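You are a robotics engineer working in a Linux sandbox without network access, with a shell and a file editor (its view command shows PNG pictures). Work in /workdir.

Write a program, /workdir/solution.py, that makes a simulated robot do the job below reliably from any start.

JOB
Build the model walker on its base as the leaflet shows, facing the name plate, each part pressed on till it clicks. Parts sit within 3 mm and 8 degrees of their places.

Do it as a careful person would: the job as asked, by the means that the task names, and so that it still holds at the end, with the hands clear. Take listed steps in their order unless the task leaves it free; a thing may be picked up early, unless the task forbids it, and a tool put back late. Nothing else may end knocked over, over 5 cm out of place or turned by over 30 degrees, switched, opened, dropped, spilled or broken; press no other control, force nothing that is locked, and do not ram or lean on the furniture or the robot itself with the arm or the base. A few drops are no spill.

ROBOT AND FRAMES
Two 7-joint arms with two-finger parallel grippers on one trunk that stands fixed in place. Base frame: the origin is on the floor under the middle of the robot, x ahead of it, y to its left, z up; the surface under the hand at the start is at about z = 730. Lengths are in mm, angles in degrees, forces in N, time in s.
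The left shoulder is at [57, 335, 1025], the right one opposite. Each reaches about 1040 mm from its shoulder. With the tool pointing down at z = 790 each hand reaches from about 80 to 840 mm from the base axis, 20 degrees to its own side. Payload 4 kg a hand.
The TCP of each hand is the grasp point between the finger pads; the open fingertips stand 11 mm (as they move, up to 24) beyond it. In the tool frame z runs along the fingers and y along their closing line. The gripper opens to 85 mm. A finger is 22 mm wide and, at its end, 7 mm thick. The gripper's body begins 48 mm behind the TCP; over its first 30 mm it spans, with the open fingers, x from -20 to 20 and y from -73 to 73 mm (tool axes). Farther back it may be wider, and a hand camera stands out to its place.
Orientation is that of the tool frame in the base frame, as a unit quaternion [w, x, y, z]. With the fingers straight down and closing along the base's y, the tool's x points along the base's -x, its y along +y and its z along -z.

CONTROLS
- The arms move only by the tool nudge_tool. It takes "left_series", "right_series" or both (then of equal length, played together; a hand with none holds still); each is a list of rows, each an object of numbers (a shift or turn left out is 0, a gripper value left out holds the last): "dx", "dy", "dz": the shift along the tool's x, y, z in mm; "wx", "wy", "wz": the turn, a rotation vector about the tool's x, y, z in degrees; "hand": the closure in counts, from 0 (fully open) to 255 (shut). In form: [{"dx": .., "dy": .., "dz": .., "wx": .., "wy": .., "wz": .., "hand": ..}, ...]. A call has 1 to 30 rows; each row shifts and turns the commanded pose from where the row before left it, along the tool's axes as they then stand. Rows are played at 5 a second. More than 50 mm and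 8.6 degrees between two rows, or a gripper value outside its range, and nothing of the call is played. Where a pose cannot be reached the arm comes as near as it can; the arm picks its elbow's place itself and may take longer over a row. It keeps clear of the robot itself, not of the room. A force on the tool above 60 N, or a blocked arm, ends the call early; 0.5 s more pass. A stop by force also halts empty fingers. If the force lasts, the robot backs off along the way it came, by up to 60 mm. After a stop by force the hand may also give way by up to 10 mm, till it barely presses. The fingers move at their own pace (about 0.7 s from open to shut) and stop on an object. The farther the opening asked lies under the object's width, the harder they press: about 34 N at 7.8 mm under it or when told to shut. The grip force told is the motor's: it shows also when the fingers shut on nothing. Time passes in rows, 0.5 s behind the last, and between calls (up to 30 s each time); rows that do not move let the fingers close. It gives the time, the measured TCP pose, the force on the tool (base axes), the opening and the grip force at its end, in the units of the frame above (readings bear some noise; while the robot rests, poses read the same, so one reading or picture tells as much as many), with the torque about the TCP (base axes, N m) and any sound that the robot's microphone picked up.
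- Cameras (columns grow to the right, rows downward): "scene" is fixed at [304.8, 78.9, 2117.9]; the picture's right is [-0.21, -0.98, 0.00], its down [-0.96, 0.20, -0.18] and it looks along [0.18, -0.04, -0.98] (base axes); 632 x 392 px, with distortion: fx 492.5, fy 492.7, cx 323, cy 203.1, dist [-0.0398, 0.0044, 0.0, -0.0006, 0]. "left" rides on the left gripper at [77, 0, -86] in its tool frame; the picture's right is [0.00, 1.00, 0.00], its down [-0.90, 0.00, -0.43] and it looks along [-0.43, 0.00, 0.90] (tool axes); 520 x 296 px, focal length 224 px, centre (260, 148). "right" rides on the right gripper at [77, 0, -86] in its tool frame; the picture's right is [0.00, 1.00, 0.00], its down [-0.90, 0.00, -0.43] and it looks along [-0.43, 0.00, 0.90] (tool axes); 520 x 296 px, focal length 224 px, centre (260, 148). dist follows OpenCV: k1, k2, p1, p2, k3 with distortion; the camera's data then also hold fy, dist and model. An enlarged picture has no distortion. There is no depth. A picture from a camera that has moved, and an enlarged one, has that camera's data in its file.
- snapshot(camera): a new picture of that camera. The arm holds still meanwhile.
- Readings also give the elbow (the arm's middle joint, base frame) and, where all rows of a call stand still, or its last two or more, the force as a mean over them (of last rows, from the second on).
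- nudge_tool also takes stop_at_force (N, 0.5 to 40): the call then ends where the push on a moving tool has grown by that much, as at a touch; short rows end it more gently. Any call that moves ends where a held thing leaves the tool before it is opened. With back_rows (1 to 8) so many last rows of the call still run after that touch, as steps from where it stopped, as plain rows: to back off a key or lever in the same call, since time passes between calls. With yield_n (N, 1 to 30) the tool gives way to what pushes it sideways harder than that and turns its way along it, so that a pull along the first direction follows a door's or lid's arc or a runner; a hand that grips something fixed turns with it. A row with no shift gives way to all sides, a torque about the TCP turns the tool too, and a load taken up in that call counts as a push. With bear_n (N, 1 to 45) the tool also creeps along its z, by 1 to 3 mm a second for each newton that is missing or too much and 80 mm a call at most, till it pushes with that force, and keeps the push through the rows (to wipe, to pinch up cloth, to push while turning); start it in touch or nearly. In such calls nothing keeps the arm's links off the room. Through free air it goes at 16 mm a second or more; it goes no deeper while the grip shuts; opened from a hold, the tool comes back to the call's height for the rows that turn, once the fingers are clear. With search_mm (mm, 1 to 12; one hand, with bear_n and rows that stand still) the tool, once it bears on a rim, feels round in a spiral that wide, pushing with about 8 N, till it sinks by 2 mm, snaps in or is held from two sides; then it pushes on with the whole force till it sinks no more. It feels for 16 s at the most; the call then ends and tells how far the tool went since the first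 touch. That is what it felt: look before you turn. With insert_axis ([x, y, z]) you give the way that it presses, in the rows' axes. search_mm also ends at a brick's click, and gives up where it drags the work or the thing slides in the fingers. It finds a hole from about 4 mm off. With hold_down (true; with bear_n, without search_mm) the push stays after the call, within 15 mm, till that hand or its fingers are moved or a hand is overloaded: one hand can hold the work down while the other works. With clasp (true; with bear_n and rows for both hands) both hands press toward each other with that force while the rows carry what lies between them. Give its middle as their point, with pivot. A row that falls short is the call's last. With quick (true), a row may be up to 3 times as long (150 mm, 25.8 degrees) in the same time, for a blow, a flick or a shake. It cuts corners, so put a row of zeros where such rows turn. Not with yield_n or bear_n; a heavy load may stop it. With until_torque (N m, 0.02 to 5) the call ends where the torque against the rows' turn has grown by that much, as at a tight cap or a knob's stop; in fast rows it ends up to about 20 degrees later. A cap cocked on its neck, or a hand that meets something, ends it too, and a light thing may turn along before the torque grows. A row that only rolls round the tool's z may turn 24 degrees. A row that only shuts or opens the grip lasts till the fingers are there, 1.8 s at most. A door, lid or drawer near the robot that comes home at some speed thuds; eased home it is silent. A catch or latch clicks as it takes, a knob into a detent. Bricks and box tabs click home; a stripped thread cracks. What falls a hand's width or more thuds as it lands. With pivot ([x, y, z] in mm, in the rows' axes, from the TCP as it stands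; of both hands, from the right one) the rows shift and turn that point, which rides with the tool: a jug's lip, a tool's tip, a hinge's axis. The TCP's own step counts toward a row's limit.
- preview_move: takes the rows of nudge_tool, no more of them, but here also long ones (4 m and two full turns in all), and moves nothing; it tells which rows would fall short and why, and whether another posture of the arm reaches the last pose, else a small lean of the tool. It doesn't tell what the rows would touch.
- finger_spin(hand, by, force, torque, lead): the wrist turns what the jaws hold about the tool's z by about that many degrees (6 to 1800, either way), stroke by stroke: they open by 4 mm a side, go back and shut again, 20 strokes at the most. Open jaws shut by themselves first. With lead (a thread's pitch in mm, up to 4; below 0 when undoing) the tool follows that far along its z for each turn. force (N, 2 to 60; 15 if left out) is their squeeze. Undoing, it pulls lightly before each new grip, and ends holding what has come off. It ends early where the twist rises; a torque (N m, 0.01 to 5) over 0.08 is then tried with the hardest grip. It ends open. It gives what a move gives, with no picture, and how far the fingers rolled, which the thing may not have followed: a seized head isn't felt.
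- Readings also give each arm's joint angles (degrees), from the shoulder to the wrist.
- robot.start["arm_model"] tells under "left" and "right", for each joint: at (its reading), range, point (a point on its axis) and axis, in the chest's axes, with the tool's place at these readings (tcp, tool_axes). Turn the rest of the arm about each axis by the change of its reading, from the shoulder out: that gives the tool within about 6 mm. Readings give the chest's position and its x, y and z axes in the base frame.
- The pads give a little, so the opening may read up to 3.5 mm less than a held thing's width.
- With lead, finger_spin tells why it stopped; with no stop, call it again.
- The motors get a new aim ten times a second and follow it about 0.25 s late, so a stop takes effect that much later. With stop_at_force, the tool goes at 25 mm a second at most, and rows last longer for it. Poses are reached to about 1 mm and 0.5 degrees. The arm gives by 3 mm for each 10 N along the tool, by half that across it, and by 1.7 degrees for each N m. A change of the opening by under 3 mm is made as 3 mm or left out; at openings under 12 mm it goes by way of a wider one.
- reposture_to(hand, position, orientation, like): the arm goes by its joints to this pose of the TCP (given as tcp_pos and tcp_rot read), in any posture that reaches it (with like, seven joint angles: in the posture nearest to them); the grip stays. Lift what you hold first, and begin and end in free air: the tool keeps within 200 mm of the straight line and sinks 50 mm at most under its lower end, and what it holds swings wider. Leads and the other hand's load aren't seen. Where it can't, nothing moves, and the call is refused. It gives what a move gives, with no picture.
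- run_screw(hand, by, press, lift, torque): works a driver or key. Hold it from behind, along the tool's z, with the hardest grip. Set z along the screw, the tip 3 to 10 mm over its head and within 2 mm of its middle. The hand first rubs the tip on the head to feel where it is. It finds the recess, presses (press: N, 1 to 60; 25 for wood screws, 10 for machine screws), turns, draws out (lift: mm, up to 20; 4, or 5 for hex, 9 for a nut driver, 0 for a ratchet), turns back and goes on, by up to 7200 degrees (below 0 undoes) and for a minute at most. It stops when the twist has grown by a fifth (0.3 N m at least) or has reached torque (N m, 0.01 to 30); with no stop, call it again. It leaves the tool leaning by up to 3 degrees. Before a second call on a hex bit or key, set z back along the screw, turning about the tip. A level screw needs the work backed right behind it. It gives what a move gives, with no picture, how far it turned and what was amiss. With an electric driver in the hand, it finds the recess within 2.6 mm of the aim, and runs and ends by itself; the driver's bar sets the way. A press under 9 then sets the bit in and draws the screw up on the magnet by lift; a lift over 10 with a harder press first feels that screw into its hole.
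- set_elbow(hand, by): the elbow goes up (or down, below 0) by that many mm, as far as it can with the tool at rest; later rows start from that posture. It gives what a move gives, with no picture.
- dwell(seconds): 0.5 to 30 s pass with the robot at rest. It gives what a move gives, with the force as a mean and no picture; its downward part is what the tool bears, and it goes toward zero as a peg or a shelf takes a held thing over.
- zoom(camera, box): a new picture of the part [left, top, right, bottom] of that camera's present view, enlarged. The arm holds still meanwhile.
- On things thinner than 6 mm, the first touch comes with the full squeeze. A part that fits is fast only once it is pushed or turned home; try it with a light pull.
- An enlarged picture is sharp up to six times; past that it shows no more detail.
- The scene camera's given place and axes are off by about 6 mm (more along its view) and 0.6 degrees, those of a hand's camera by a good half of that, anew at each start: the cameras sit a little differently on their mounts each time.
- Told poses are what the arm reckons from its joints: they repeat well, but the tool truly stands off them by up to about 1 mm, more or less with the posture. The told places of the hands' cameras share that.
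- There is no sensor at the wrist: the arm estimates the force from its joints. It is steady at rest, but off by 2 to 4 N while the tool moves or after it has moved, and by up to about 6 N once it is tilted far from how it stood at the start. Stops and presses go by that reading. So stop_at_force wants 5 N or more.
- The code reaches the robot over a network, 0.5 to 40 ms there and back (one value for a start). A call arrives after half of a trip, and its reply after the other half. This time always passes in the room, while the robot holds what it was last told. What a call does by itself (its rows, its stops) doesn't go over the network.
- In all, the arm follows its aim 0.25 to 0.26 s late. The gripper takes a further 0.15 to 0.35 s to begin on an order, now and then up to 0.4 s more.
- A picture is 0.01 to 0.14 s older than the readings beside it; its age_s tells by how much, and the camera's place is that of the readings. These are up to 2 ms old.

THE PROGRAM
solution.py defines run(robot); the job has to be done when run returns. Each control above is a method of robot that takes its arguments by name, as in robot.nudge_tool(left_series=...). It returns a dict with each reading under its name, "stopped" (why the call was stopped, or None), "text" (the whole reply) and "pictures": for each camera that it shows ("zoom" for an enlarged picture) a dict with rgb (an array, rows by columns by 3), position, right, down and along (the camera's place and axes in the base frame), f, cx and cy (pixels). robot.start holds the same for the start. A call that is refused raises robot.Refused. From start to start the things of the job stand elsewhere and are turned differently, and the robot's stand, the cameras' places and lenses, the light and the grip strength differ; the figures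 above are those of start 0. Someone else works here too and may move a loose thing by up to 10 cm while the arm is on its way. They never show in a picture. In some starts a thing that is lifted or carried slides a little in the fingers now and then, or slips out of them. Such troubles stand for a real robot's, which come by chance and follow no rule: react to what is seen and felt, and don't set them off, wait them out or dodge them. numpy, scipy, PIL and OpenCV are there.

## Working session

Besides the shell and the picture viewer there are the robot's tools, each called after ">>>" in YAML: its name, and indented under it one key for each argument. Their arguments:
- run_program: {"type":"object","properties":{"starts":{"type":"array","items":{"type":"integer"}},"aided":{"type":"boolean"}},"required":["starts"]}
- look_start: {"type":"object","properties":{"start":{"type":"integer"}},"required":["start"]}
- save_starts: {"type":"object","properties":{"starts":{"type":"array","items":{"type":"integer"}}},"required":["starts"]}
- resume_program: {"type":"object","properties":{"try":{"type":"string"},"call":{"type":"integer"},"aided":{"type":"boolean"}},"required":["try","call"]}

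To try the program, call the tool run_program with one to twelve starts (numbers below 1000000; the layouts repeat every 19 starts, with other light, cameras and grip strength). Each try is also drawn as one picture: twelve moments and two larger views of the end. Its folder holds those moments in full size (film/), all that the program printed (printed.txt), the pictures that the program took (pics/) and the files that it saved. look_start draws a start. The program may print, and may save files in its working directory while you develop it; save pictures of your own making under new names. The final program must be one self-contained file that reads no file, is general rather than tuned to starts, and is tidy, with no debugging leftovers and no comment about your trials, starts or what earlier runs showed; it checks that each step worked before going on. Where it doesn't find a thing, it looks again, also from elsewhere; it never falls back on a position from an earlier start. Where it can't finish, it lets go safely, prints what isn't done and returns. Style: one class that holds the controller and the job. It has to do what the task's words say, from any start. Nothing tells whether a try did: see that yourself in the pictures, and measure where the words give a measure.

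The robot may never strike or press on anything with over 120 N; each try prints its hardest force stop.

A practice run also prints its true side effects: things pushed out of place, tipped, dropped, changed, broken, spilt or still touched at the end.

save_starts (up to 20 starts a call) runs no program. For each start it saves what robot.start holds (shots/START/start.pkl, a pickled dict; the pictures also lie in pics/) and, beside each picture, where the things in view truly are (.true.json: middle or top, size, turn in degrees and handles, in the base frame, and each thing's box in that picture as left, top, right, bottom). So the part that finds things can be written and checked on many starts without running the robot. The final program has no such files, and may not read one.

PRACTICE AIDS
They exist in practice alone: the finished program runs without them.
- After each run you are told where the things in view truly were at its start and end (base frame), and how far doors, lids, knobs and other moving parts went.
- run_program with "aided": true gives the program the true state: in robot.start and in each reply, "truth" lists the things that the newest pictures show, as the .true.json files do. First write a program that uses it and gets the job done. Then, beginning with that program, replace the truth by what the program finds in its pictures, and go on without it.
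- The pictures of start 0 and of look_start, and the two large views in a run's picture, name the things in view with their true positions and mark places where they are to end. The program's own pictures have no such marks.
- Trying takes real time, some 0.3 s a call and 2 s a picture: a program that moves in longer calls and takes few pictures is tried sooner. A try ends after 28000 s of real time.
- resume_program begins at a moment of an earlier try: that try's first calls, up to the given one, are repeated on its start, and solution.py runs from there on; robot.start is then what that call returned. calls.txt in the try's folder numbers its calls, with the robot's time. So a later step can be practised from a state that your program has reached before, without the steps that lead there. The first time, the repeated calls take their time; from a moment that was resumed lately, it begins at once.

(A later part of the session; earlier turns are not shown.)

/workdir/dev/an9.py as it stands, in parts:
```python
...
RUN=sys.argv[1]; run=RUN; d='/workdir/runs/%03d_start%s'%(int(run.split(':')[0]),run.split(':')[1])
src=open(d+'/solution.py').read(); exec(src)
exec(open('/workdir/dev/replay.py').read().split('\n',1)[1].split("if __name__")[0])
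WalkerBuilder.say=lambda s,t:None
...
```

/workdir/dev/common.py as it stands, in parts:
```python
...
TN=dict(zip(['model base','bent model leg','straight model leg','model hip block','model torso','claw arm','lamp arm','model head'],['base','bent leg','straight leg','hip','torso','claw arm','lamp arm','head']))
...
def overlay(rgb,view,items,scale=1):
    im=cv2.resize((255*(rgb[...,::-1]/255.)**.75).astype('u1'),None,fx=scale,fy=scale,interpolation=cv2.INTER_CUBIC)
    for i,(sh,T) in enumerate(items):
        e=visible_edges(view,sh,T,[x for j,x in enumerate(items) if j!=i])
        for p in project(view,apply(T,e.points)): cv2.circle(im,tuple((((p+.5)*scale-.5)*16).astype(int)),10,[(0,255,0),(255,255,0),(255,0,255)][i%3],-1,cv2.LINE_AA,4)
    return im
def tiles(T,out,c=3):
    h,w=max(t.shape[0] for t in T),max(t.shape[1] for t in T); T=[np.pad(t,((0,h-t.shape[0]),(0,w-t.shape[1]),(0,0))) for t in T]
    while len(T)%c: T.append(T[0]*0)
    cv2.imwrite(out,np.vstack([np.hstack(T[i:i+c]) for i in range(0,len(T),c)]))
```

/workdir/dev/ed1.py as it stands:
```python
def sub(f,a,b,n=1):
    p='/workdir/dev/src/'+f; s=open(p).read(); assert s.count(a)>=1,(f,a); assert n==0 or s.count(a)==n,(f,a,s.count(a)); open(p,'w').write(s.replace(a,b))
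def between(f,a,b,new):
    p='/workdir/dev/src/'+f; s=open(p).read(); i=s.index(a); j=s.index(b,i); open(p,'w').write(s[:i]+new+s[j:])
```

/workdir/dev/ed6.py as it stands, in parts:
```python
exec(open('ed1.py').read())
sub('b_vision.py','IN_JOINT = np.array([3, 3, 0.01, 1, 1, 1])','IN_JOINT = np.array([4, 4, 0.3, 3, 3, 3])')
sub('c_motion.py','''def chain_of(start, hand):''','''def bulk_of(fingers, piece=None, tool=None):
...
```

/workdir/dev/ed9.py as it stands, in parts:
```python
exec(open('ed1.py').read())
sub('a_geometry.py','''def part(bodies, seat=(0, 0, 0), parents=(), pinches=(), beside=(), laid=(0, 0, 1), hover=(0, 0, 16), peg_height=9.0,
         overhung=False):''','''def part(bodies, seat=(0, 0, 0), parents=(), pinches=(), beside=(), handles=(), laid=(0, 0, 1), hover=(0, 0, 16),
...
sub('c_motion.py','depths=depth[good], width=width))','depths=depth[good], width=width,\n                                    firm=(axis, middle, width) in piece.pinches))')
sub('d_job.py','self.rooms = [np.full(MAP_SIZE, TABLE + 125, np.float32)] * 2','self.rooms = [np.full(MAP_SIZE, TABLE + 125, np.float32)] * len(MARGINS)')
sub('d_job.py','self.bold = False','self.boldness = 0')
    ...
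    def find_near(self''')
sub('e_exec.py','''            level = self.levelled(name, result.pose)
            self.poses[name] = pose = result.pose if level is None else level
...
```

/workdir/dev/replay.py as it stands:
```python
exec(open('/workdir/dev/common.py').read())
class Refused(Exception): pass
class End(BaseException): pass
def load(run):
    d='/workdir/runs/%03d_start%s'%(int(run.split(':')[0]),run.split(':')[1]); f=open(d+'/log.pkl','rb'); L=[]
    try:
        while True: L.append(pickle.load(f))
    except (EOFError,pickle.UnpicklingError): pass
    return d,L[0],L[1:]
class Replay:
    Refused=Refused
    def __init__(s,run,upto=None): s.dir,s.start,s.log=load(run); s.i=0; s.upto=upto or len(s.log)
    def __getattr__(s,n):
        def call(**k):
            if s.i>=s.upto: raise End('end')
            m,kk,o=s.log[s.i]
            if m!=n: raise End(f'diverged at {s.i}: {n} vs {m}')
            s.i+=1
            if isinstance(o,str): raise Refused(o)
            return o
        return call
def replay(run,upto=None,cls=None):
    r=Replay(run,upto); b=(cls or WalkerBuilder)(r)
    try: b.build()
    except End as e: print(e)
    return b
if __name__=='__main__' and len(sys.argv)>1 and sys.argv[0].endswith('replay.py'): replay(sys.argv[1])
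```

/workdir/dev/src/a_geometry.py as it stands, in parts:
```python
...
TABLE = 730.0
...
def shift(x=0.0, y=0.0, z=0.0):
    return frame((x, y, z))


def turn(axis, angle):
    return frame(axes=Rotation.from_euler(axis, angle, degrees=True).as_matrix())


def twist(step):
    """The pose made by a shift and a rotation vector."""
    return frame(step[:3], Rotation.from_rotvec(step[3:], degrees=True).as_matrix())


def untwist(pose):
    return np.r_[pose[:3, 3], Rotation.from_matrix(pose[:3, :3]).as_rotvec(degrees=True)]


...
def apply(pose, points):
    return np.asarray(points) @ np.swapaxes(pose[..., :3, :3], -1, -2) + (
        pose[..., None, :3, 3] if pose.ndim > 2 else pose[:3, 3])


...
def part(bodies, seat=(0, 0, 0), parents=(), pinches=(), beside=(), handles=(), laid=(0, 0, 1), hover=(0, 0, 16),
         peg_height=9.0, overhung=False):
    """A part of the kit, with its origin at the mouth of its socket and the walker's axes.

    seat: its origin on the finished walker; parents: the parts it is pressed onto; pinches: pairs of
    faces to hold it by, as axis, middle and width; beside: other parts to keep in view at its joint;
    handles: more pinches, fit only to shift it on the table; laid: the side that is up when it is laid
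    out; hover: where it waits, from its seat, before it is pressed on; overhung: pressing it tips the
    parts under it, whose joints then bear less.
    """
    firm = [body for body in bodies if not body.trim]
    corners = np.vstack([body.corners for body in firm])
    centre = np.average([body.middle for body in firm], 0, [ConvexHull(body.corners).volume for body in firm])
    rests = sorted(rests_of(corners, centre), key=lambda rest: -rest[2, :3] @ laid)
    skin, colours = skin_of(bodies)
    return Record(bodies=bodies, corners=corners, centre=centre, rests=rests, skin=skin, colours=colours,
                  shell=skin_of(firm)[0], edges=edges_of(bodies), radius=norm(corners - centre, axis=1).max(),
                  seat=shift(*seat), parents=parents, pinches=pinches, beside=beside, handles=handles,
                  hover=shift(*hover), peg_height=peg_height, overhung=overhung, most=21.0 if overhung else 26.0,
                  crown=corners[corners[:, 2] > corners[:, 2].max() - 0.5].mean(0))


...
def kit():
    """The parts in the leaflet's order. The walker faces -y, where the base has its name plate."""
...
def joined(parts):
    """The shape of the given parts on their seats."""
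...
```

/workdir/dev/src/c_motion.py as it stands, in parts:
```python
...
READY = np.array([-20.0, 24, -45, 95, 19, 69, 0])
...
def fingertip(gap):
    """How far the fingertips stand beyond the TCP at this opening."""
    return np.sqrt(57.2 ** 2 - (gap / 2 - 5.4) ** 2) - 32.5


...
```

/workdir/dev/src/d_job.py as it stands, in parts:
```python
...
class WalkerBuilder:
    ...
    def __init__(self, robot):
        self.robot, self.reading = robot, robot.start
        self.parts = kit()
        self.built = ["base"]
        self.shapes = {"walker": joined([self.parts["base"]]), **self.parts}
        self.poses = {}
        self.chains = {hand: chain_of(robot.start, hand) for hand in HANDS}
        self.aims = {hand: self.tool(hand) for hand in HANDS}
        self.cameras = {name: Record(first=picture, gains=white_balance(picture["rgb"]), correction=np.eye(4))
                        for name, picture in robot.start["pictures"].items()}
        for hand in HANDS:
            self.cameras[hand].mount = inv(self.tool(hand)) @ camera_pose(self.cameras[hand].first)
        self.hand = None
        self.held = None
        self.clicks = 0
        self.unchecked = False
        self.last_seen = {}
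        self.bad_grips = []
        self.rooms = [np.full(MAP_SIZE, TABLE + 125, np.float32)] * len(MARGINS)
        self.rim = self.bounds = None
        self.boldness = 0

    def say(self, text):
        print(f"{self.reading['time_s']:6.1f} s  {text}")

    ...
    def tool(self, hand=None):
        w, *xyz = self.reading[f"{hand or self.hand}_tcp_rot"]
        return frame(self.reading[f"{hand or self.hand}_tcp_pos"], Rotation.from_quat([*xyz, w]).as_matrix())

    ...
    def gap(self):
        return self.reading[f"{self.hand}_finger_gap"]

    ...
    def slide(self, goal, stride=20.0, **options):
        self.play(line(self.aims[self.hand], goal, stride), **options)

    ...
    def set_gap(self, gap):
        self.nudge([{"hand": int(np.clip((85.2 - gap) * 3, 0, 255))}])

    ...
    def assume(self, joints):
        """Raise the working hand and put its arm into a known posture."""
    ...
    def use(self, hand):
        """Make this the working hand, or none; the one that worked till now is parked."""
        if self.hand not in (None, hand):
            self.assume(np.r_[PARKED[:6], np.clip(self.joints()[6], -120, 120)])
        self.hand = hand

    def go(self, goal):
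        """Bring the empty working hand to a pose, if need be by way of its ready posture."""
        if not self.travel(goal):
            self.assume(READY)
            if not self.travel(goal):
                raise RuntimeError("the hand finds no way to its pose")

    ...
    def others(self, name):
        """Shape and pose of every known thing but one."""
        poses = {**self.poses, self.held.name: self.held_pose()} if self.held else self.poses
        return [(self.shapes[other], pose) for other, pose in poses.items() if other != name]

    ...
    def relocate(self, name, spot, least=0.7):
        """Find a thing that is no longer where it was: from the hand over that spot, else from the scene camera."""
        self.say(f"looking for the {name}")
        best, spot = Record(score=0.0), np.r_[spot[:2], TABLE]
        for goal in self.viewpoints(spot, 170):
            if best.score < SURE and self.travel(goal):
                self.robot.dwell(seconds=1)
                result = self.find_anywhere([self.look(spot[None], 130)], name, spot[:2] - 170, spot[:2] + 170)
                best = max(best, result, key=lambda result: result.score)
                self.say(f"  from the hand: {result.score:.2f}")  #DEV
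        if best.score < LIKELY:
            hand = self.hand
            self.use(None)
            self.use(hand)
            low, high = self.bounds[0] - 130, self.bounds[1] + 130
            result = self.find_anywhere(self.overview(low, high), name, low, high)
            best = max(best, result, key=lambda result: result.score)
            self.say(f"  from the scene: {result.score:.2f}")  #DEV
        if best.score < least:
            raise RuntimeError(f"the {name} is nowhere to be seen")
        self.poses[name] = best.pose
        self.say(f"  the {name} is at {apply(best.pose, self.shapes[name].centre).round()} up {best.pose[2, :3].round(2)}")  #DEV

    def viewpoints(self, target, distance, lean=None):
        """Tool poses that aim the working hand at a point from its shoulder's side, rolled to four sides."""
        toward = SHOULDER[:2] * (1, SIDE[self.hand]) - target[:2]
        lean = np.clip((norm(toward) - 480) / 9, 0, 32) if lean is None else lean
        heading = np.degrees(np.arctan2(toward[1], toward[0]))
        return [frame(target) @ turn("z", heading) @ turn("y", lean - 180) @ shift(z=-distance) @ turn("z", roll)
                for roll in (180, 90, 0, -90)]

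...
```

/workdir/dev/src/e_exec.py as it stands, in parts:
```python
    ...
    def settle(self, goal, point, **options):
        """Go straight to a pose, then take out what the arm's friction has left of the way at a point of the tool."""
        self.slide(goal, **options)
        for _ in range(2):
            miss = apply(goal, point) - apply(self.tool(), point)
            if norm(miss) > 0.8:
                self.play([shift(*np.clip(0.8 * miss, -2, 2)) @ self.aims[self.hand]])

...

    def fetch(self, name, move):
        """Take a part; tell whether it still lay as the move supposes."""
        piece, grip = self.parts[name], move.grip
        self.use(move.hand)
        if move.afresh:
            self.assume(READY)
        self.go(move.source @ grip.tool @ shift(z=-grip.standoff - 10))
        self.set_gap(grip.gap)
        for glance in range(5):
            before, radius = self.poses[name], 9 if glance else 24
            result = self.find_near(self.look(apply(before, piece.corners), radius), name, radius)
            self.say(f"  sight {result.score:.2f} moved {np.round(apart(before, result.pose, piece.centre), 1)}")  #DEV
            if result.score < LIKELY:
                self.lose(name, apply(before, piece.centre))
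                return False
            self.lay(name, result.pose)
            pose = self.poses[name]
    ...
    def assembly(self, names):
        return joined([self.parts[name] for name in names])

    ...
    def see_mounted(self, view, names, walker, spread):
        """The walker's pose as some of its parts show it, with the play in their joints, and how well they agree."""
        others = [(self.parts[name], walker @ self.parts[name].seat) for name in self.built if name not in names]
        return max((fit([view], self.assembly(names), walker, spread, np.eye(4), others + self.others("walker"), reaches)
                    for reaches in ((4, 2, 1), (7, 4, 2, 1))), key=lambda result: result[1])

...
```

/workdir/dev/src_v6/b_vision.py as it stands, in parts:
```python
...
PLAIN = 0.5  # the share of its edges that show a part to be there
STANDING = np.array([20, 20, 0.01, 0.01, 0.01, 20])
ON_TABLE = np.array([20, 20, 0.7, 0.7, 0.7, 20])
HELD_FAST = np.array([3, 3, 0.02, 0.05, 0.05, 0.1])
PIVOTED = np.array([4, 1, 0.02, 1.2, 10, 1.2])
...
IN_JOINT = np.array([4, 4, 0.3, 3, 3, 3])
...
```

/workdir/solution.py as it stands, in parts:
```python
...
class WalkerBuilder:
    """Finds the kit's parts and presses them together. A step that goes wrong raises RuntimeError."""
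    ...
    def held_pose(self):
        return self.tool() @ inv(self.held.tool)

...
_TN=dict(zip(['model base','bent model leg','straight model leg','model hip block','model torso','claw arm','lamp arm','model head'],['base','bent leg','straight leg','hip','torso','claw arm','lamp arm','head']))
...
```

```bash
cd /workdir/dev; cat > an10.py <<'EOF'
exec(open('/workdir/dev/common.py').read())
K=kit(); b=object.__new__(WalkerBuilder); b.parts=K; b.held=None
def cen(n): V=np.vstack([x.corners for x in K[n].bodies]); return (V.min(0)+V.max(0))/2
for f in sys.argv[1:]:
  print(f)
  for o in pickle.load(open(f,'rb')):
    n=o['name']; v=o['view']
    if n=='base': continue
    b.built=o['built'] if o['kind']=='free' else o['built']+[n]; b.shapes={'walker':b.assembly(b.built),**K}; b.poses={k:p for k,p in o['poses'].items() if k!=n}
    W=o['poses']['walker']
    B,ag=b.see_mounted(v,['base'],W,STANDING)
    B3,ag3=b.see_mounted(v,o['built'][:3],W,STANDING)
    q,a=b.see_mounted(v,[n],W,IN_JOINT)
    e=untwist(inv(B@K[n].seat)@q@K[n].seat); c=apply(inv(B@K[n].seat)@q@K[n].seat,cen(n))-cen(n)
    T={TN[t['name']]:t for t in v.truth if t['name'] in TN}; tr=''
    if n in T and 'base' in T:
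        Bt=shift(*T['base']['centre'][:2],730)@turn('z',T['base']['yaw']); tr=f"{(apply(inv(Bt),T[n]['centre'])-apply(K[n].seat,cen(n))).round(1)} yaw {(T[n]['yaw']-T['base']['yaw']+180)%360-180:.0f} tilt {T[n]['tilt']:.0f}"
    h=''
    if o['kind']=='held': h=f"hand {untwist(inv(B@K[n].seat)@v.tool@inv(o['tool'])).round(1)}"
    print(f" {o['kind']} {n[:8]:8} b{ag:.2f} p{a:.2f} c {c.round(1)} r {e[3:].round(1)} | {tr} {h}")
EOF
export OMP_NUM_THREADS=1; python3 an10.py views_27_33.pkl views_26_34.pkl views_26_30.pkl > a0.txt & python3 an10.py views_26_36.pkl views_27_41.pkl > a1.txt; wait; cat a0.txt a1.txt
```

```text
views_27_33.pkl
 held bent leg b0.75 p0.77 c [-0.2 -0.5  0.1] r [0.  0.  0.2] | [-0.9 -0.5  0.4] yaw 0 tilt 1 hand [-0.1 -1.1  0.2 -0.3 -0.   0.2]
 free bent leg b0.78 p0.79 c [-0.2 -0.6  0. ] r [ 0.2 -0.   0.4] | [-0.2  0.2  0.4] yaw 0 tilt 1 
 held straight b0.72 p0.82 c [ 0.2 -1.6  0.3] r [2.5 0.5 0.9] | [ 0.2 -1.7  1.4] yaw 0 tilt 3 hand [ 0.5 -4.   0.4 -0.7 -0.   0.4]
 free straight b0.75 p0.85 c [ 0.  -2.2  0.7] r [ 3.3  0.  -0.1] | [ 0.2 -1.7  1.4] yaw 0 tilt 3 
 held hip      b0.79 p0.78 c [-0.1 -0.7  0.3] r [-0.2  0.  -0.2] | [-0.  -1.   0.5] yaw -1 tilt 1 hand [ 0.  -0.8  0.5 -0.5 -0.3 -0.1]
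 free hip      b0.76 p0.77 c [ 0.8 -1.   0.3] r [ 0.   0.3 -0.1] | [ 1.4 -1.1  0.5] yaw 0 tilt 0 
 held torso    b0.78 p0.74 c [ 0.5 -1.1  0.4] r [ 0.8 -0.3 -0.1] | [ 0.7 -0.1  0.5] yaw 0 tilt 0 hand [ 0.6 -1.1  0.6  0.  -0.3  0.3]
 free torso    b0.81 p0.81 c [ 0.5 -0.5  0.6] r [-0.1 -0.2  0.1] | [0.  0.6 0.5] yaw 0 tilt 0 
 held claw arm b0.81 p0.00 c [ 0. -0.  0.] r [-0.  0.  0.] | [2.9 0.5 0.2] yaw 0 tilt 0 hand [ 2.3 -0.8  0.4 -0.1 -0.3 -0.3]
 free claw arm b0.77 p0.80 c [-0.7  0.4  0.2] r [0.  0.1 0.1] | [-0.6  1.3  0.2] yaw 0 tilt 0 
 held lamp arm b0.49 p0.75 c [-0.4  5.7  1.9] r [-1.  -2.1  7.8] | [-2.6  2.9  1.2] yaw 2 tilt 1 hand [-2.2  3.9  0.7 -0.2 -1.   8.3]
 free lamp arm b0.76 p0.80 c [-2.1  0.8  0.5] r [-0.  -0.6 -2. ] | [-3.3  0.8  1.2] yaw -4 tilt 0 
 held head     b0.77 p0.71 c [ 0.4 -1.6 -0.1] r [ 2.6  0.2 -0.5] | [ 0.7 -1.1  0.5] yaw -1 tilt 0 hand [ 0.5 -1.6  0.   0.2  0.  -0.9]
 free head     b0.78 p0.78 c [0.7 0.2 0.1] r [ 1.  -1.3  0.4] | [0.7 0.3 0.5] yaw 0 tilt 0 
views_26_34.pkl
 held bent leg b0.79 p0.52 c [0.2 1.2 0.8] r [-2.4  0.4  0.3] | [1.  0.9 0.4] yaw 1 tilt 2 hand [ 0.5  2.1  0.3 -0.1 -0.1  0.4]
 free bent leg b0.78 p0.67 c [0.3 1.1 0.6] r [-1.7  0.4 -0.5] | [0.8 1.2 0.4] yaw -1 tilt 2 
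 held straight b0.79 p0.71 c [ 0.2  0.2 -0.1] r [-0.3  0.2  0.3] | [-0.3 -0.7  0.4] yaw 0 tilt 0 hand [ 1.  -0.4  0.4  0.1 -0.4  0.2]
 free straight b0.82 p0.73 c [ 0.4  0.2 -0.2] r [-0.3  0.3 -0. ] | [ 0.5 -0.   0.4] yaw -1 tilt 0 
 held hip      b0.82 p0.73 c [1.5 0.9 0.1] r [-1.3 -0.2 -0.4] | [0.6 1.  0.5] yaw -1 tilt 1 hand [ 1.7  1.1  0.7  0.2 -0.1 -0.3]
 free hip      b0.78 p0.85 c [-0.7 -0.3  0.4] r [-1.4  0.9  0.2] | [-0.9 -0.3  0.5] yaw 0 tilt 1 
 held torso    b0.74 p0.77 c [-0.3 -0.2  0.1] r [ 0.4 -0.7  4.4] | [-0.5 -0.1  0.5] yaw -1 tilt 1 hand [-0.3  0.2  1.1  0.3  0.1  4.7]
 free torso    b0.70 p0.75 c [ 0.5 -0.3 -0.3] r [ 0.6 -0.5 -4.6] | [-0.5 -0.1  0.5] yaw -5 tilt 1 
 held claw arm b0.71 p0.00 c [ 0.  0. -0.] r [ 0. -0. -0.] | [3.4 3.1 0.2] yaw -1 tilt 0 hand [ 3.3  2.8  1.   0.1 -0.1 -1.2]
 free claw arm b0.65 p0.75 c [-0.3  0.5  0.5] r [-0.   0.4  0.2] | [-0.3  1.3  1.2] yaw 0 tilt 0 
 held lamp arm b0.87 p0.66 c [-1.  -1.3  1.1] r [ 0.2 -1.7 -0.5] | [-2.8 -2.   0.2] yaw -1 tilt 1 hand [-1.1 -1.5  1.1  0.3 -1.1  0.2]
 free lamp arm b0.78 p0.67 c [-0.4 -0.2  0.8] r [ 0.1 -1.  -0.8] | [-2.  -1.3  0.2] yaw -1 tilt 0 
 held head     b0.78 p0.65 c [ 1.2  1.1 -0. ] r [ 0.1 -1.7 -0.7] | [0.  1.  0.5] yaw -1 tilt 0 hand [ 1.1  1.2  1.1  0.2 -0.3 -0.8]
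 free head     b0.67 p0.79 c [ 0.  -0.3  0.1] r [ 1.1 -0.4  0.4] | [-1.5 -0.3  0.5] yaw 0 tilt 0 
views_26_30.pkl
 held bent leg b0.82 p0.61 c [ 0.1 -0.2  0.2] r [ 0.1  0.4 -0.2] | [ 1.1 -0.5  0.4] yaw 0 tilt 1 hand [-0.  -0.4  0.1  0.1  0.2 -0.2]
 free bent leg b0.80 p0.68 c [-0.4 -0.1 -0. ] r [0.3 0.2 0. ] | [ 0.1 -0.3  0.4] yaw 0 tilt 1 
 held straight b0.80 p0.66 c [ 0.2 -0.1  0.2] r [ 0.3 -0.   0.5] | [ 0.3 -0.1  0.4] yaw 0 tilt 0 hand [ 0.3 -0.3  0.2  0.  -0.1  0.4]
 free straight b0.74 p0.80 c [ 0.1 -0.1  0.2] r [-0.  -0.3  0.5] | [0.1 0.3 0.4] yaw 1 tilt 0 
 held hip      b0.84 p0.83 c [ 0.2 -0.1  0.2] r [0.8 0.  0.2] | [-0.3 -0.2  0.5] yaw 1 tilt 1 hand [0.1 0.1 0.1 0.6 0.1 0.1]
 free hip      b0.79 p0.81 c [ 0.2 -0.3  0.2] r [0.3 0.5 0.1] | [-0.3 -0.2  0.5] yaw 1 tilt 1 
 held torso    b0.82 p0.74 c [0.7 0.1 0.3] r [0.1 0.2 0.2] | [ 0.3 -0.3 -0.5] yaw 1 tilt 0 hand [ 0.9  0.1  0.4  0.2 -0.3  0.1]
 free torso    b0.89 p0.76 c [ 0.3 -0.   0.2] r [0.5 0.4 0.2] | [ 0.3 -0.3  0.5] yaw 1 tilt 0 
 held claw arm b0.75 p0.00 c [-0.  0.  0.] r [-0. -0. -0.] | [1.1 1.6 0.2] yaw 0 tilt 0 hand [ 0.8  0.3  0.3  0.5 -0.3 -0.2]
 free claw arm b0.68 p0.84 c [ 0.4  0.6 -0. ] r [ 0.8  0.1 -0.3] | [1.1 1.6 0.2] yaw 0 tilt 0 
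 held lamp arm b0.83 p0.67 c [ 0.  -1.3  0.7] r [ 1.  -1.4 -1.9] | [-0.5 -0.3  0.2] yaw -1 tilt 1 hand [-0.1 -1.5  0.5  0.5 -0.7 -0.7]
 free lamp arm b0.77 p0.65 c [0.1 0.3 0.6] r [ 0.9 -1.1 -1.1] | [-0.4  0.7  0.2] yaw 0 tilt 0 
 held head     b0.87 p0.62 c [-0.6  5.   0. ] r [-3.  -0.1  0. ] | [-1.   1.2  0.5] yaw 0 tilt 0 hand [-0.5  1.5  0.2  0.2 -0.4 -0. ]
 free head     b0.78 p0.70 c [ 0.1 -1.4  0.1] r [-0.4  0.3 -1.3] | [ 0.5 -2.1  0.5] yaw 1 tilt 0 
views_26_36.pkl
 held bent leg b0.84 p0.70 c [-1.   0.9 -0.1] r [-1.7 -1.4 -0.2] | [-0.9  0.9  0.4] yaw 0 tilt 2 hand [-1.4  1.7 -0.1  0.   0.   0.1]
 free bent leg b0.82 p0.78 c [-1.1  0.4 -0.2] r [-1.  -1.7 -1.3] | [-1.1  1.3  0.4] yaw -1 tilt 2 
 held straight b0.74 p0.67 c [ 0.1  0.3 -0.2] r [-0.4  0.2  0.9] | [-0.   0.7  0.4] yaw 0 tilt 0 hand [0.4 0.8 0.4 0.  0.1 0.6]
 free straight b0.77 p0.63 c [ 0.4  0.5 -0.1] r [-0.7  0.2  1. ] | [-0.2 -0.3  0.4] yaw 0 tilt 0 
 held hip      b0.81 p0.83 c [ 0.4 -0.3  0.2] r [-0.3 -1.9  0.4] | [-0.3 -0.2  0.5] yaw 0 tilt 1 hand [ 0.3 -0.2  0.9  0.2  0.   0.5]
 free hip      b0.77 p0.83 c [-0.7 -0.   0.2] r [ 0.3  0.4 -0.1] | [-1.3 -0.   0.5] yaw 0 tilt 1 
 held torso    b0.83 p0.87 c [-0.8 -0.4  0.1] r [ 0.7 -0.1 -0.1] | [-0.7 -0.1  0.5] yaw 1 tilt 0 hand [-0.8 -0.5  0.3  0.1 -0.2 -0.5]
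 free torso    b0.81 p0.84 c [-0.4 -0.3  0.2] r [ 0.6  0.5 -0.5] | [-0.7 -0.1  0.5] yaw 0 tilt 0 
 held claw arm b0.87 p0.71 c [-0.6 -0.8  0.5] r [0.8 1.1 0.3] | [ 0.5 -0.7  0.2] yaw 0 tilt 1 hand [-0.5 -1.1  0.   0.4  0.4  0. ]
 free claw arm b0.81 p0.77 c [-0.7 -0.3  0.5] r [ 0.7  1.1 -0.4] | [ 0.5 -0.7  0.2] yaw 0 tilt 0 
 held lamp arm b0.72 p0.65 c [-1.4  1.7  0.6] r [-0.1 -0.6  1.8] | [-2.1  1.4  0.2] yaw 2 tilt 1 hand [-1.7  1.4  0.3  0.3  0.7  1.9]
 free lamp arm b0.70 p0.68 c [-0.3 -1.6  0.8] r [-0.1 -1.1 -0.5] | [-1.4 -0.7  0.2] yaw 0 tilt 0 
 held head     b0.81 p0.76 c [ 0.5  1.  -0. ] r [ 0.2  1.6 -0.8] | [-1.   1.1  0.5] yaw 0 tilt 0 hand [ 0.7  1.   0.9  0.1  0.1 -0.7]
 free head     b0.61 p0.65 c [-0.1  0.5  0.1] r [-1.5  1.4  0.3] | [-1.1  0.1  0.5] yaw 1 tilt 0 
views_27_41.pkl
 held bent leg b0.77 p0.78 c [0.2 0.2 0.6] r [-1.3  0.6 -0.5] | [0.8 0.5 0.4] yaw -1 tilt 1 hand [ 0.6  0.4 -0.1 -0.1 -0.   0.1]
 free bent leg b0.77 p0.78 c [-0.1  0.3  0.4] r [-1.1  0.5 -0.6] | [-0.2  0.2  0.4] yaw -1 tilt 1 
 held straight b0.81 p0.70 c [ 0.1 -0.6  0.2] r [ 0.9 -0.3  0.6] | [ 0.1 -0.6  0.4] yaw 0 tilt 1 hand [-0.  -0.7 -0.1 -0.4  0.1  0.9]
 free straight b0.81 p0.76 c [ 0.1 -0.3  0.3] r [ 0.4 -0.6  0.7] | [ 1.1 -0.3  0.4] yaw 0 tilt 0 
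 free straight b0.00 p0.00 c [-0. -0.  0.] r [ 0.  0. -0.] | [-1.7  0.1  0.4] yaw 0 tilt 3 
 free straight b0.76 p0.75 c [-1.   0.2  0.6] r [-0.1 -2.1  1.8] | [-1.7  0.1  0.4] yaw 0 tilt 3 
 held hip      b0.79 p0.77 c [-1.4 -0.3  0.2] r [-2.6  0.7 -0.7] | [-1.8  0.5  0.5] yaw -1 tilt 0 hand [-1.4 -0.2  0.5 -0.1  0.3 -0.3]
 free hip      b0.83 p0.88 c [-0.6 -0.8  0.1] r [-0.9  0.4 -0.2] | [-1.4 -0.8  0.5] yaw 0 tilt 0 
 held torso    b0.81 p0.81 c [ 0.   0.4 -0.1] r [ 0.3  0.1 -0.2] | [-0.4 -0.9  0.5] yaw 0 tilt 0 hand [-0.3  0.4  0.2  0.1  0.2 -0.1]
 free torso    b0.78 p0.82 c [-0.2  0.3  0. ] r [ 0.3  0.5 -0.4] | [-0.8  0.5  0.5] yaw -1 tilt 0 
 held claw arm b0.80 p0.72 c [ 0.7 -0.5  0.9] r [0.4 1.5 1.7] | [ 0.  -0.4  0.2] yaw 0 tilt 1 hand [ 0.5 -0.3 -0.5 -0.2  0.8  1.6]
 free claw arm b0.75 p0.76 c [-1.3  1.3  1.1] r [ 0.4  1.7 -3.3] | [-1.7  0.5  1.2] yaw -3 tilt 1 
 held lamp arm b0.67 p0.68 c [-1.4 -0.7  0.7] r [ 0.5 -0.9  0.6] | [-3.   0.4  0.2] yaw 0 tilt 0 hand [-1.4 -0.6  0.4  0.3  0.4  0.3]
 free lamp arm b0.70 p0.69 c [-0.6  0.1  0.7] r [ 0.4 -1.1  0.5] | [-1.6  0.8  0.2] yaw 0 tilt 1 
 held head     b0.79 p0.77 c [-1.5 -0.4 -0. ] r [ 0.7 -1.7  0.5] | [-0.5  0.1  0.5] yaw 0 tilt 0 hand [-1.6 -0.5  0.1  0.1  0.3 -0.9]
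 free head     b0.71 p0.78 c [-0.6  0.  -0. ] r [ 0.8 -1.9  0.8] | [0.  1.  0.5] yaw 1 tilt 0 
```

```bash
cd /workdir/dev; cat > an11.py <<'EOF'
exec(open('/workdir/dev/common.py').read())
K=kit(); b=object.__new__(WalkerBuilder); b.parts=K; b.held=None
T=[]
for f,n in (('views_26_34.pkl','torso'),('views_27_33.pkl','lamp arm')):
  for o in pickle.load(open(f,'rb')):
    if o['name']!=n: continue
    v=o['view']; W=o['poses']['walker']
    T.append(overlay(v.rgb.clip(0,255),v,[(joined([K[x] for x in o['built'][:3]]),W)],2))
tiles(T,'o.png',2)
EOF
python3 an11.py; grep -n -A14 " torso: " ../runs/026_start34/say.txt | cut -c1-170
```

```text
66: 251.5 s  torso: left 30>30 w76.2
67- 257.8 s    sight 1.49 moved [0.8 3.5]
68- 259.1 s    sight 1.49 moved [0.4 0.2]
69- 264.3 s    gap 76.0 of 76.2, force 30.3 off [ 0.5  0.4  0.5  0.2  0.1 -0.3]
70- 267.5 s    walker 1.33 changed [ 0.3 -0.6 -0.  -0.  -0.  -0. ]
71- 267.5 s    play 0.85 [-0.3  0.1  0.6] turned [-0.2  1.1  0.2]
72- 267.5 s    held 1.43 1.46 fast changed [-0.1  0.3 -0.1  0.1 -0.  -0.1]
73- 270.3 s    held 1.43 1.44 fast changed [ 0.   0.   0.   0.1 -0.  -0.1]
74- 281.6 s    push 8.5/1 7.5/4 6.2/5 5.8/6 5.8/8 4.5/9 4.0/11 3.5/13 3.2/14 -1.2/12 click
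75- 282.5 s    aside [0. 0.] air [-0.3 -0.9  9.2] landed [ 0.3  0.3 -1.1]
76- 282.5 s    footing 0.75 changed [ 0.4 -0.5 -0.  -0.  -0.  -4.1]
77- 282.5 s    square [0.  0.4 1.2] 4.3 force [0.6, 0.1, 0.1]
78- 283.5 s    square [0.2 0.3 1.2] 0.3 force [-0.2, 0.3, 2.7]
79- 285.7 s  the torso has clicked home
80- 285.7 s    review unseen []
```

View /workdir/dev/o.png

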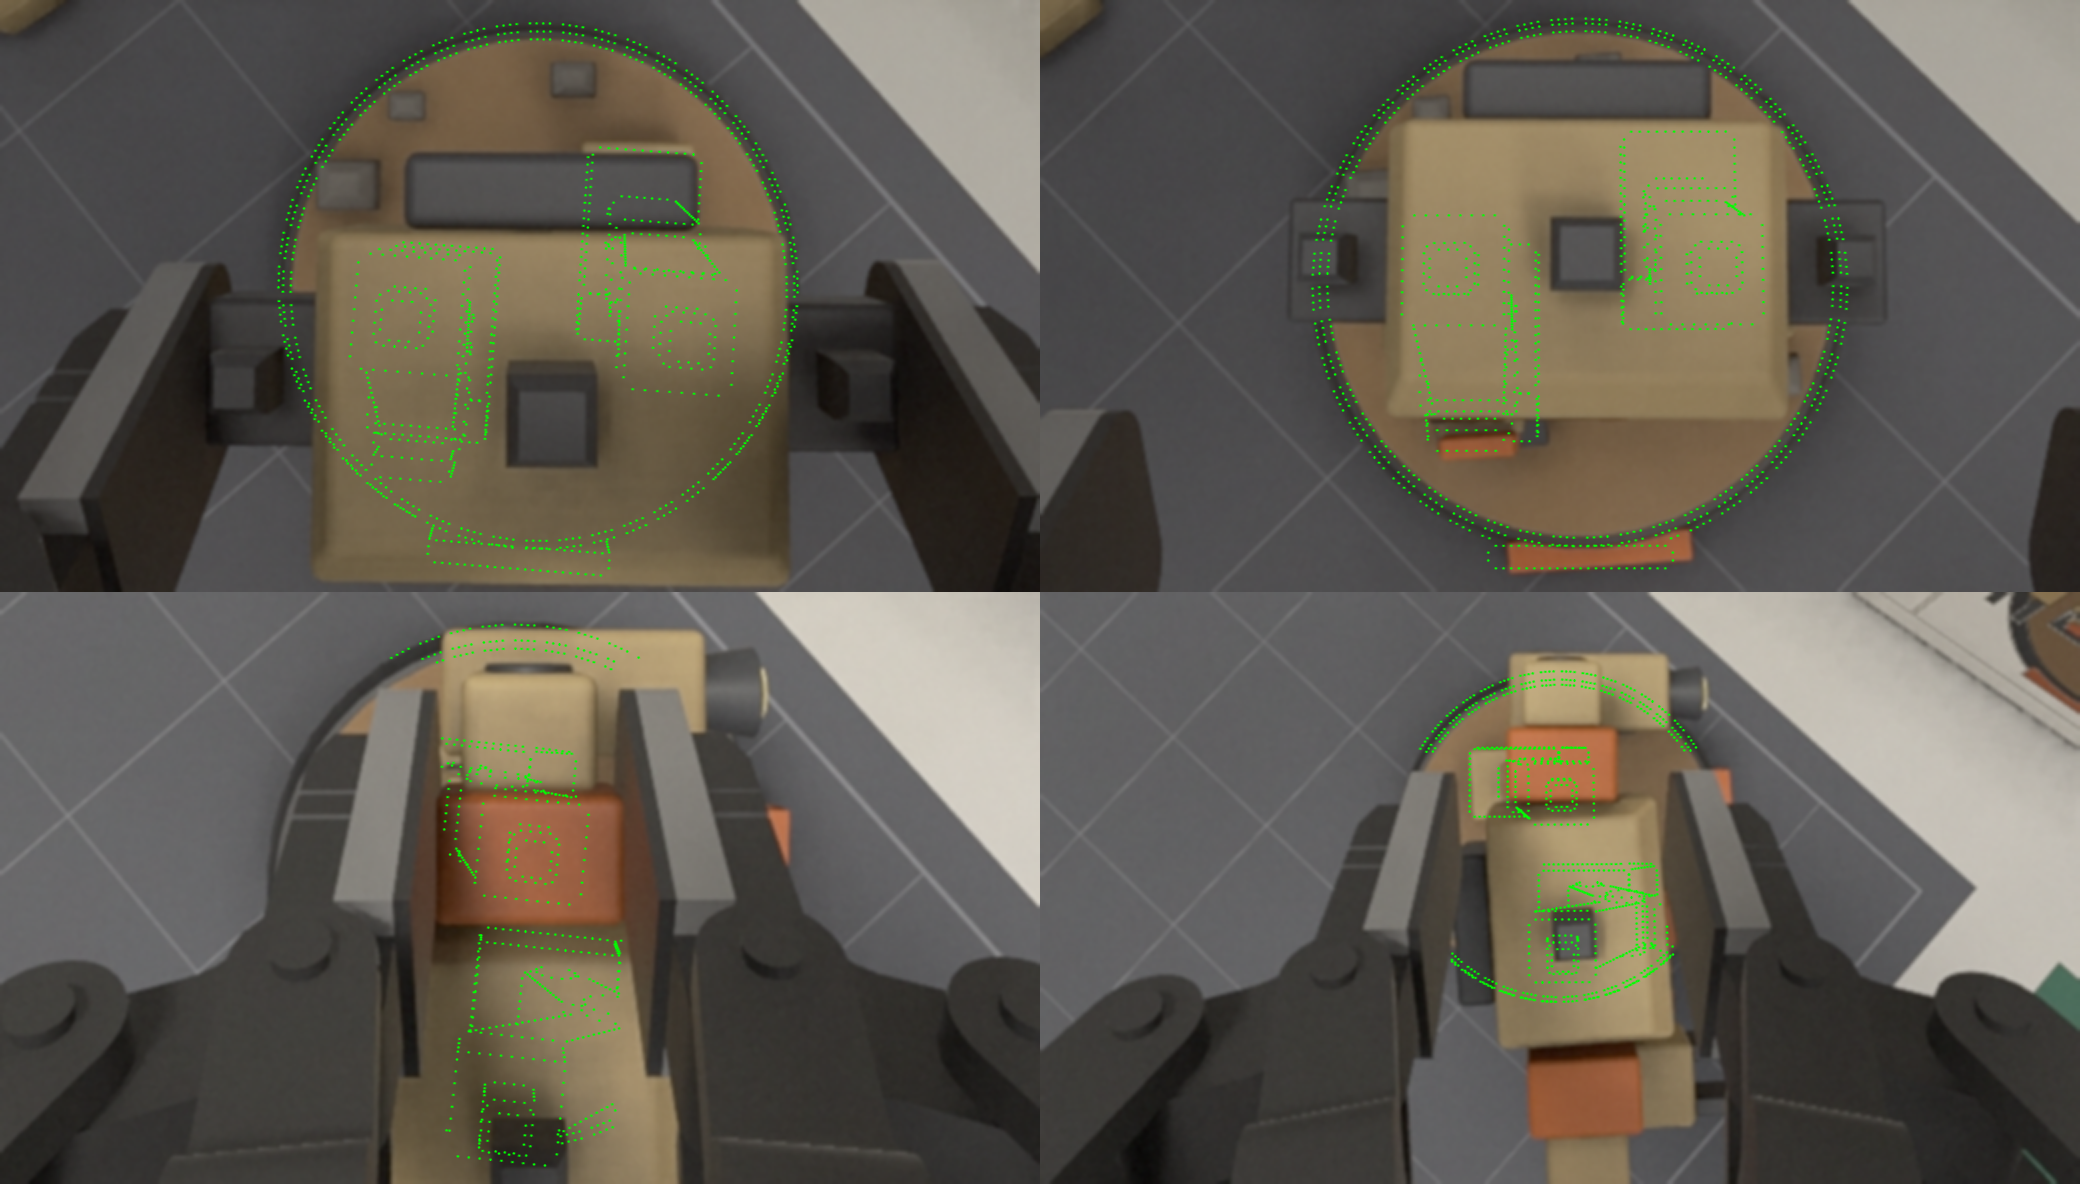

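```bash
cd /workdir/dev; cat > an12.py <<'EOF'
import sys,pickle,io,contextlib,os
RUN=sys.argv[1]; d='/workdir/runs/%03d_start%s'%(int(RUN.split(':')[0]),RUN.split(':')[1])
src=open(d+'/solution.py').read(); exec(src)
exec(open('/workdir/dev/replay.py').read().split('\n',1)[1].split("if __name__")[0])
WalkerBuilder.say=lambda s,t:None
np.set_printoptions(precision=1,suppress=True,linewidth=170)
OUT=[]
def cen(P): V=np.vstack([x.corners for x in P.bodies]); return (V.min(0)+V.max(0))/2
class B(WalkerBuilder):
    def look(s,*a,**k):
        v=super().look(*a,**k); s.lastview=v; v.truth={_TN[t['name']]:t for t in s.robot.log[s.robot.i-1][2].get('truth') if t['name'] in _TN}; return v
    def see_seat(s):
        r=super().see_seat(); s.seatview=s.lastview; s.seatr=r; return r
    def see_held(s):
        super().see_held(); s.hv=s.lastview; s.hp=s.hv.tool@inv(s.held.tool)
    def push(s,*a):
        t=(s.held_pose()-s.seatr)[:3,3]; r=super().push(*a); s.tr.append(f"{t[:2]}{r[0][0]}"); return r
    def press(s,seat):
        n=s.held.name; P=s.parts[n]; T=s.seatview.truth; s.tr=[]
        he=apply(s.hp,cen(P))-s.hv.truth[n]['centre']
        pe=[apply(seat@inv(P.seat)@s.parts[p].seat,cen(s.parts[p]))-T[p]['centre'] for p in P.parents if p in T]
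        r=super().press(seat)
        print(f"{n:12} {s.hand[0]} held-true {he} parent-true {np.mean(pe,0)} expect {(he-np.mean(pe,0))[:2]} sight {s.held.sight} |",' '.join(s.tr),'landed',(s.held_pose()-seat)[:2,3],flush=True)
        OUT.append(dict(name=n,seatview=s.seatview,hv=s.hv,hp=s.hp,seat=seat,built=list(s.built)))
        if len(OUT)>=int(sys.argv[2]): raise End('enough')
        return r
replay(RUN,cls=B)
pickle.dump(OUT,open('/workdir/dev/sv_%s.pkl'%RUN.replace(':','_'),'wb'))
EOF
export OMP_NUM_THREADS=1; (for r in 26:36 26:37; do echo $r; timeout 280 python3 an12.py $r 7; done > a0.txt 2>&1 &) ; timeout 280 python3 an12.py 27:41 3;  timeout 280 python3 an12.py 26:40 7; sleep 25; cat a0.txt
```

```text
bent leg     r held-true [-1.   0.9  0.2] parent-true [-0.1  0.3  0.4] expect [-0.9  0.6] sight [-0.2  0.1 -1. ] | [-0.2 -0.4]c landed [-0.4  0. ]
straight leg r held-true [-0.3  0.9 -0.1] parent-true [-0.2  1.1  0.4] expect [-0.1 -0.2] sight [-0.1 -0.2 -1. ] | [-0.3  1.1]t [ 1.5 -1.4]c landed [ 1.5 -1.9]
hip          r held-true [-0.3  0.4 -0.1] parent-true [-1.   1.3 -0.4] expect [ 0.7 -1. ] sight [-0.1 -0.3 -0.9] | [0.4 0.7]t [-0.5 -0.6]t [ 1.4 -0.5]t [-1.1  1.6]t [-0.6 -2. ]t [1.4 1.3]t [-1.7  0.3]t [ 2.6 -1.9]j landed [2.5 0.7]
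enough
bent leg     l held-true [ 1.4 -0.1  0.4] parent-true [ 0.6 -0.6  0.4] expect [0.8 0.5] sight [-0.2  0.  -1. ] | [ 0.7 -0.5]c landed [ 0.1 -0.1]
straight leg l held-true [ 0.6 -0.1  1.8] parent-true [ 1.6 -1.7  0.4] expect [-1.   1.7] sight [-0.  -0.3 -0.9] | [-0.4 -0.4]t [0.6 0.9]t [ 0.4 -0.7]t [-1.2  0.7]c landed [-0.2  0.2]
hip          l held-true [ 0.8 -0.5  0.5] parent-true [ 1.6  0.7 -0.2] expect [-0.8 -1.2] sight [-0.4  0.  -0.9] | [-0.3  0.3]c landed [-1.2  0.1]
torso        l held-true [ 1.  -3.6  5.9] parent-true [ 0.7 -0.4 -0.2] expect [ 0.4 -3.2] sight [ 0.   0.4 -0.9] | [-0.  -0.6]t [-0.5 -1.8]c landed [-0.1 -0.1]
claw arm     l held-true [ 0.  -1.5  0.8] parent-true [ 1.1 -1.3  1. ] expect [-1.  -0.1] sight [ 0.   0.2 -1. ] | [-0.5 -0.6]c landed [-0.5  0.1]
lamp arm     l held-true [-0.4  0.3  2.5] parent-true [ 0.1 -0.4  1.3] expect [-0.5  0.8] sight [ 0.1 -0.1 -1. ] | [0.4 0.2]c landed [ 1.6 -0.9]
head         l held-true [ 0.9 -0.1  0.8] parent-true [ 0.5 -0.9 -0.3] expect [0.4 0.8] sight [-0.4  0.  -0.9] | [-0.5 -0.2]c landed [ 0.  -0.1]
enough
26:36
bent leg     r held-true [-0.9  0.2 -0.2] parent-true [0.5 1.1 0.4] expect [-1.5 -0.9] sight [-0.3 -0.1 -0.9] | [-0.5 -0.2]c landed [1.7 0.8]
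straight leg l held-true [ 0.2 -0.1  0.3] parent-true [0.2 0.2 0.4] expect [-0.  -0.3] sight [ 0.   0.3 -1. ] | [ 0.3 -0. ]c landed [ 0.3 -0.5]
hip          r held-true [-0.3  1.1 -0.1] parent-true [0.4 0.9 0.5] expect [-0.7  0.2] sight [-0.1  0.4 -0.9] | [-0.2 -0.1]t [1.6 0.3]t [0.3 1.3]t [-0.3 -1.3]t [-1.7  0.3]t [ 1.9 -2.8]t [ 2. -1.]t [-1.4  1.8]t [-1.2 -2. ]c landed [-1. -2.]
torso        r held-true [-0.8  0.7 -0.2] parent-true [-0.5  1.3 -0.1] expect [-0.3 -0.6] sight [ 0.  -0.4 -0.9] | [ 0.4 -0.3]c landed [ 0.7 -0.7]
claw arm     r held-true [-1.3  0.8 -0. ] parent-true [-0.5  1.2 -0.3] expect [-0.9 -0.4] sight [ 0.  -0.3 -1. ] | [-0.1 -0.3]c landed [ 0.3 -0.5]
lamp arm     r held-true [-0.5  0.6 -0.2] parent-true [-1.4  2.5  0.6] expect [ 0.9 -1.9] sight [-0.   0.1 -1. ] | [ 0.6 -0. ]c landed [1.5 0.4]
head         l held-true [ 0.3 -1.1  0.3] parent-true [ 0.2 -0.1  0.1] expect [ 0.1 -1.1] sight [-0.   0.3 -0.9] | [-0.3 -0.1]c landed [ 0.7 -0.7]
enough
26:37
bent leg     r held-true [ 0.4 -0.5 -0.1] parent-true [ 1.  -0.7  0.4] expect [-0.6  0.1] sight [ 0.1 -0.4 -0.9] | [ 0.1 -0.6]t [-0.2  0.3]t [1.5 1.7]t [-1.3  0.9]c landed [-1.2  0.8]
straight leg r held-true [-0.2 -0.6 -1.6] parent-true [-0.3 -1.5  0.4] expect [0.1 0.9] sight [-0.3 -0.  -1. ] | [ 0.5 -0.3]c landed [0.4 0.8]
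hip          r held-true [-0.1 -0.2  0.8] parent-true [ 0.6 -1.  -0.3] expect [-0.7  0.8] sight [-0.4 -0.1 -0.9] | [ 0.  -0.4]t [-0.1  1.4]c landed [0.1 1.9]
torso        r held-true [ 0.7 -1.   0.4] parent-true [ 0.1 -0.7 -0.3] expect [ 0.6 -0.3] sight [-0.4 -0.1 -0.9] | [ 0.2 -0.1]t [-0.3  0.6]c landed [-0.7  1.6]
claw arm     r held-true [-0.3 -1.5 -0.3] parent-true [ 0.8 -1.  -0.4] expect [-1.1 -0.5] sight [-0.3 -0.1 -0.9] | [0.  0.1]c landed [2.7 1.5]
lamp arm     r held-true [ 0.9 -0.9 -0.1] parent-true [ 0.1 -0.4  0.1] expect [ 0.9 -0.5] sight [-0.3 -0.1 -1. ] | [ 0.4 -0.4]c landed [-2.2 -0.1]
head         l held-true [ 0.1  0.1 -0.4] parent-true [ 0.6 -0.1 -0.3] expect [-0.5  0.2] sight [-0.1  0.3 -0.9] | [ 0.1 -0. ]c landed [ 0.6 -0.4]
enough
```

```bash
cd /workdir/dev; cp -r src src_v7; cat ed1.py; cat > ed10.py <<'EOF'
exec(open('ed1.py').read())
sub('a_geometry.py','most=21.0 if overhung else 26.0','most=21.0 if overhung else 34.0')
sub('b_vision.py','''STANDING = np.array([20, 20, 0.01, 0.01, 0.01, 20])
''','''STANDING = np.array([20, 20, 0.01, 0.01, 0.01, 20])
UNTURNED = np.array([20, 20, 0.01, 0.01, 0.01, 0.01])
''')
sub('d_job.py','''        self.bad_grips = []
''','''        self.bad_grips = []
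        self.trued = []
        self.askew = []
''')
sub('d_job.py','''        poses = {**self.poses, self.held.name: self.held_pose()} if self.held else self.poses
''','''        carried = self.held and self.held.name not in self.built
        poses = {**self.poses, self.held.name: self.held_pose()} if carried else self.poses
''')
sub('d_job.py','''        best, spot = Record(score=0.0), np.r_[spot[:2], TABLE]
        for goal in self.viewpoints(spot, 170):
''','''        best, spot, distance = Record(score=0.0), np.r_[spot[:2], TABLE], 170
        if name == "walker":
            distance += self.shapes[name].corners[:, 2].max()
            self.slide(shift(z=max(TABLE + distance - 80 - self.tool()[2, 3], 0)) @ self.aims[self.hand], 40)
        for goal in self.viewpoints(spot, distance):
''')

between('e_exec.py','    def fetch(self, name, move):','        for glance in range(5):','''    def approach(self, move):
        self.use(move.hand)
        if move.afresh:
            self.assume(READY)
        self.go(move.source @ move.grip.tool @ shift(z=-move.grip.standoff - 10))
        self.set_gap(move.grip.gap)

    def grasp(self, name, pose, grip):
        self.settle(pose @ grip.tool, (0, 0, fingertip(grip.width)), stride=6, stop_at_force=9)
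        off = untwist(inv(pose @ grip.tool) @ self.tool())
        self.set_gap(0)
        self.say(f"  gap {self.gap()} of {grip.width}, force {self.reading[self.hand + '_gripper_force']} off {off.round(1)}")  #DEV
        if abs(self.gap() - grip.width) > 4:
            self.set_gap(grip.gap)
            raise RuntimeError(f"the fingers did not close on the {name}")
        self.held = Record(name=name, width=grip.width, standoff=grip.standoff, planned=grip.tool,
                           tool=grip.tool @ twist(off * (1, 0, 1, 0, 1, 0)))

    def fetch(self, name, move):
        """Take a part; tell whether it still lay as the move supposes."""
        piece, grip = self.parts[name], move.grip
        self.approach(move)
''')
EOF
grep -n "def between" -A8 ed1.py
```

```text
def sub(f,a,b,n=1):
    p='/workdir/dev/src/'+f; s=open(p).read(); assert s.count(a)>=1,(f,a); assert n==0 or s.count(a)==n,(f,a,s.count(a)); open(p,'w').write(s.replace(a,b))
def between(f,a,b,new):
    p='/workdir/dev/src/'+f; s=open(p).read(); i=s.index(a); j=s.index(b,i); open(p,'w').write(s[:i]+new+s[j:])
3:def between(f,a,b,new):
4-    p='/workdir/dev/src/'+f; s=open(p).read(); i=s.index(a); j=s.index(b,i); open(p,'w').write(s[:i]+new+s[j:])
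```

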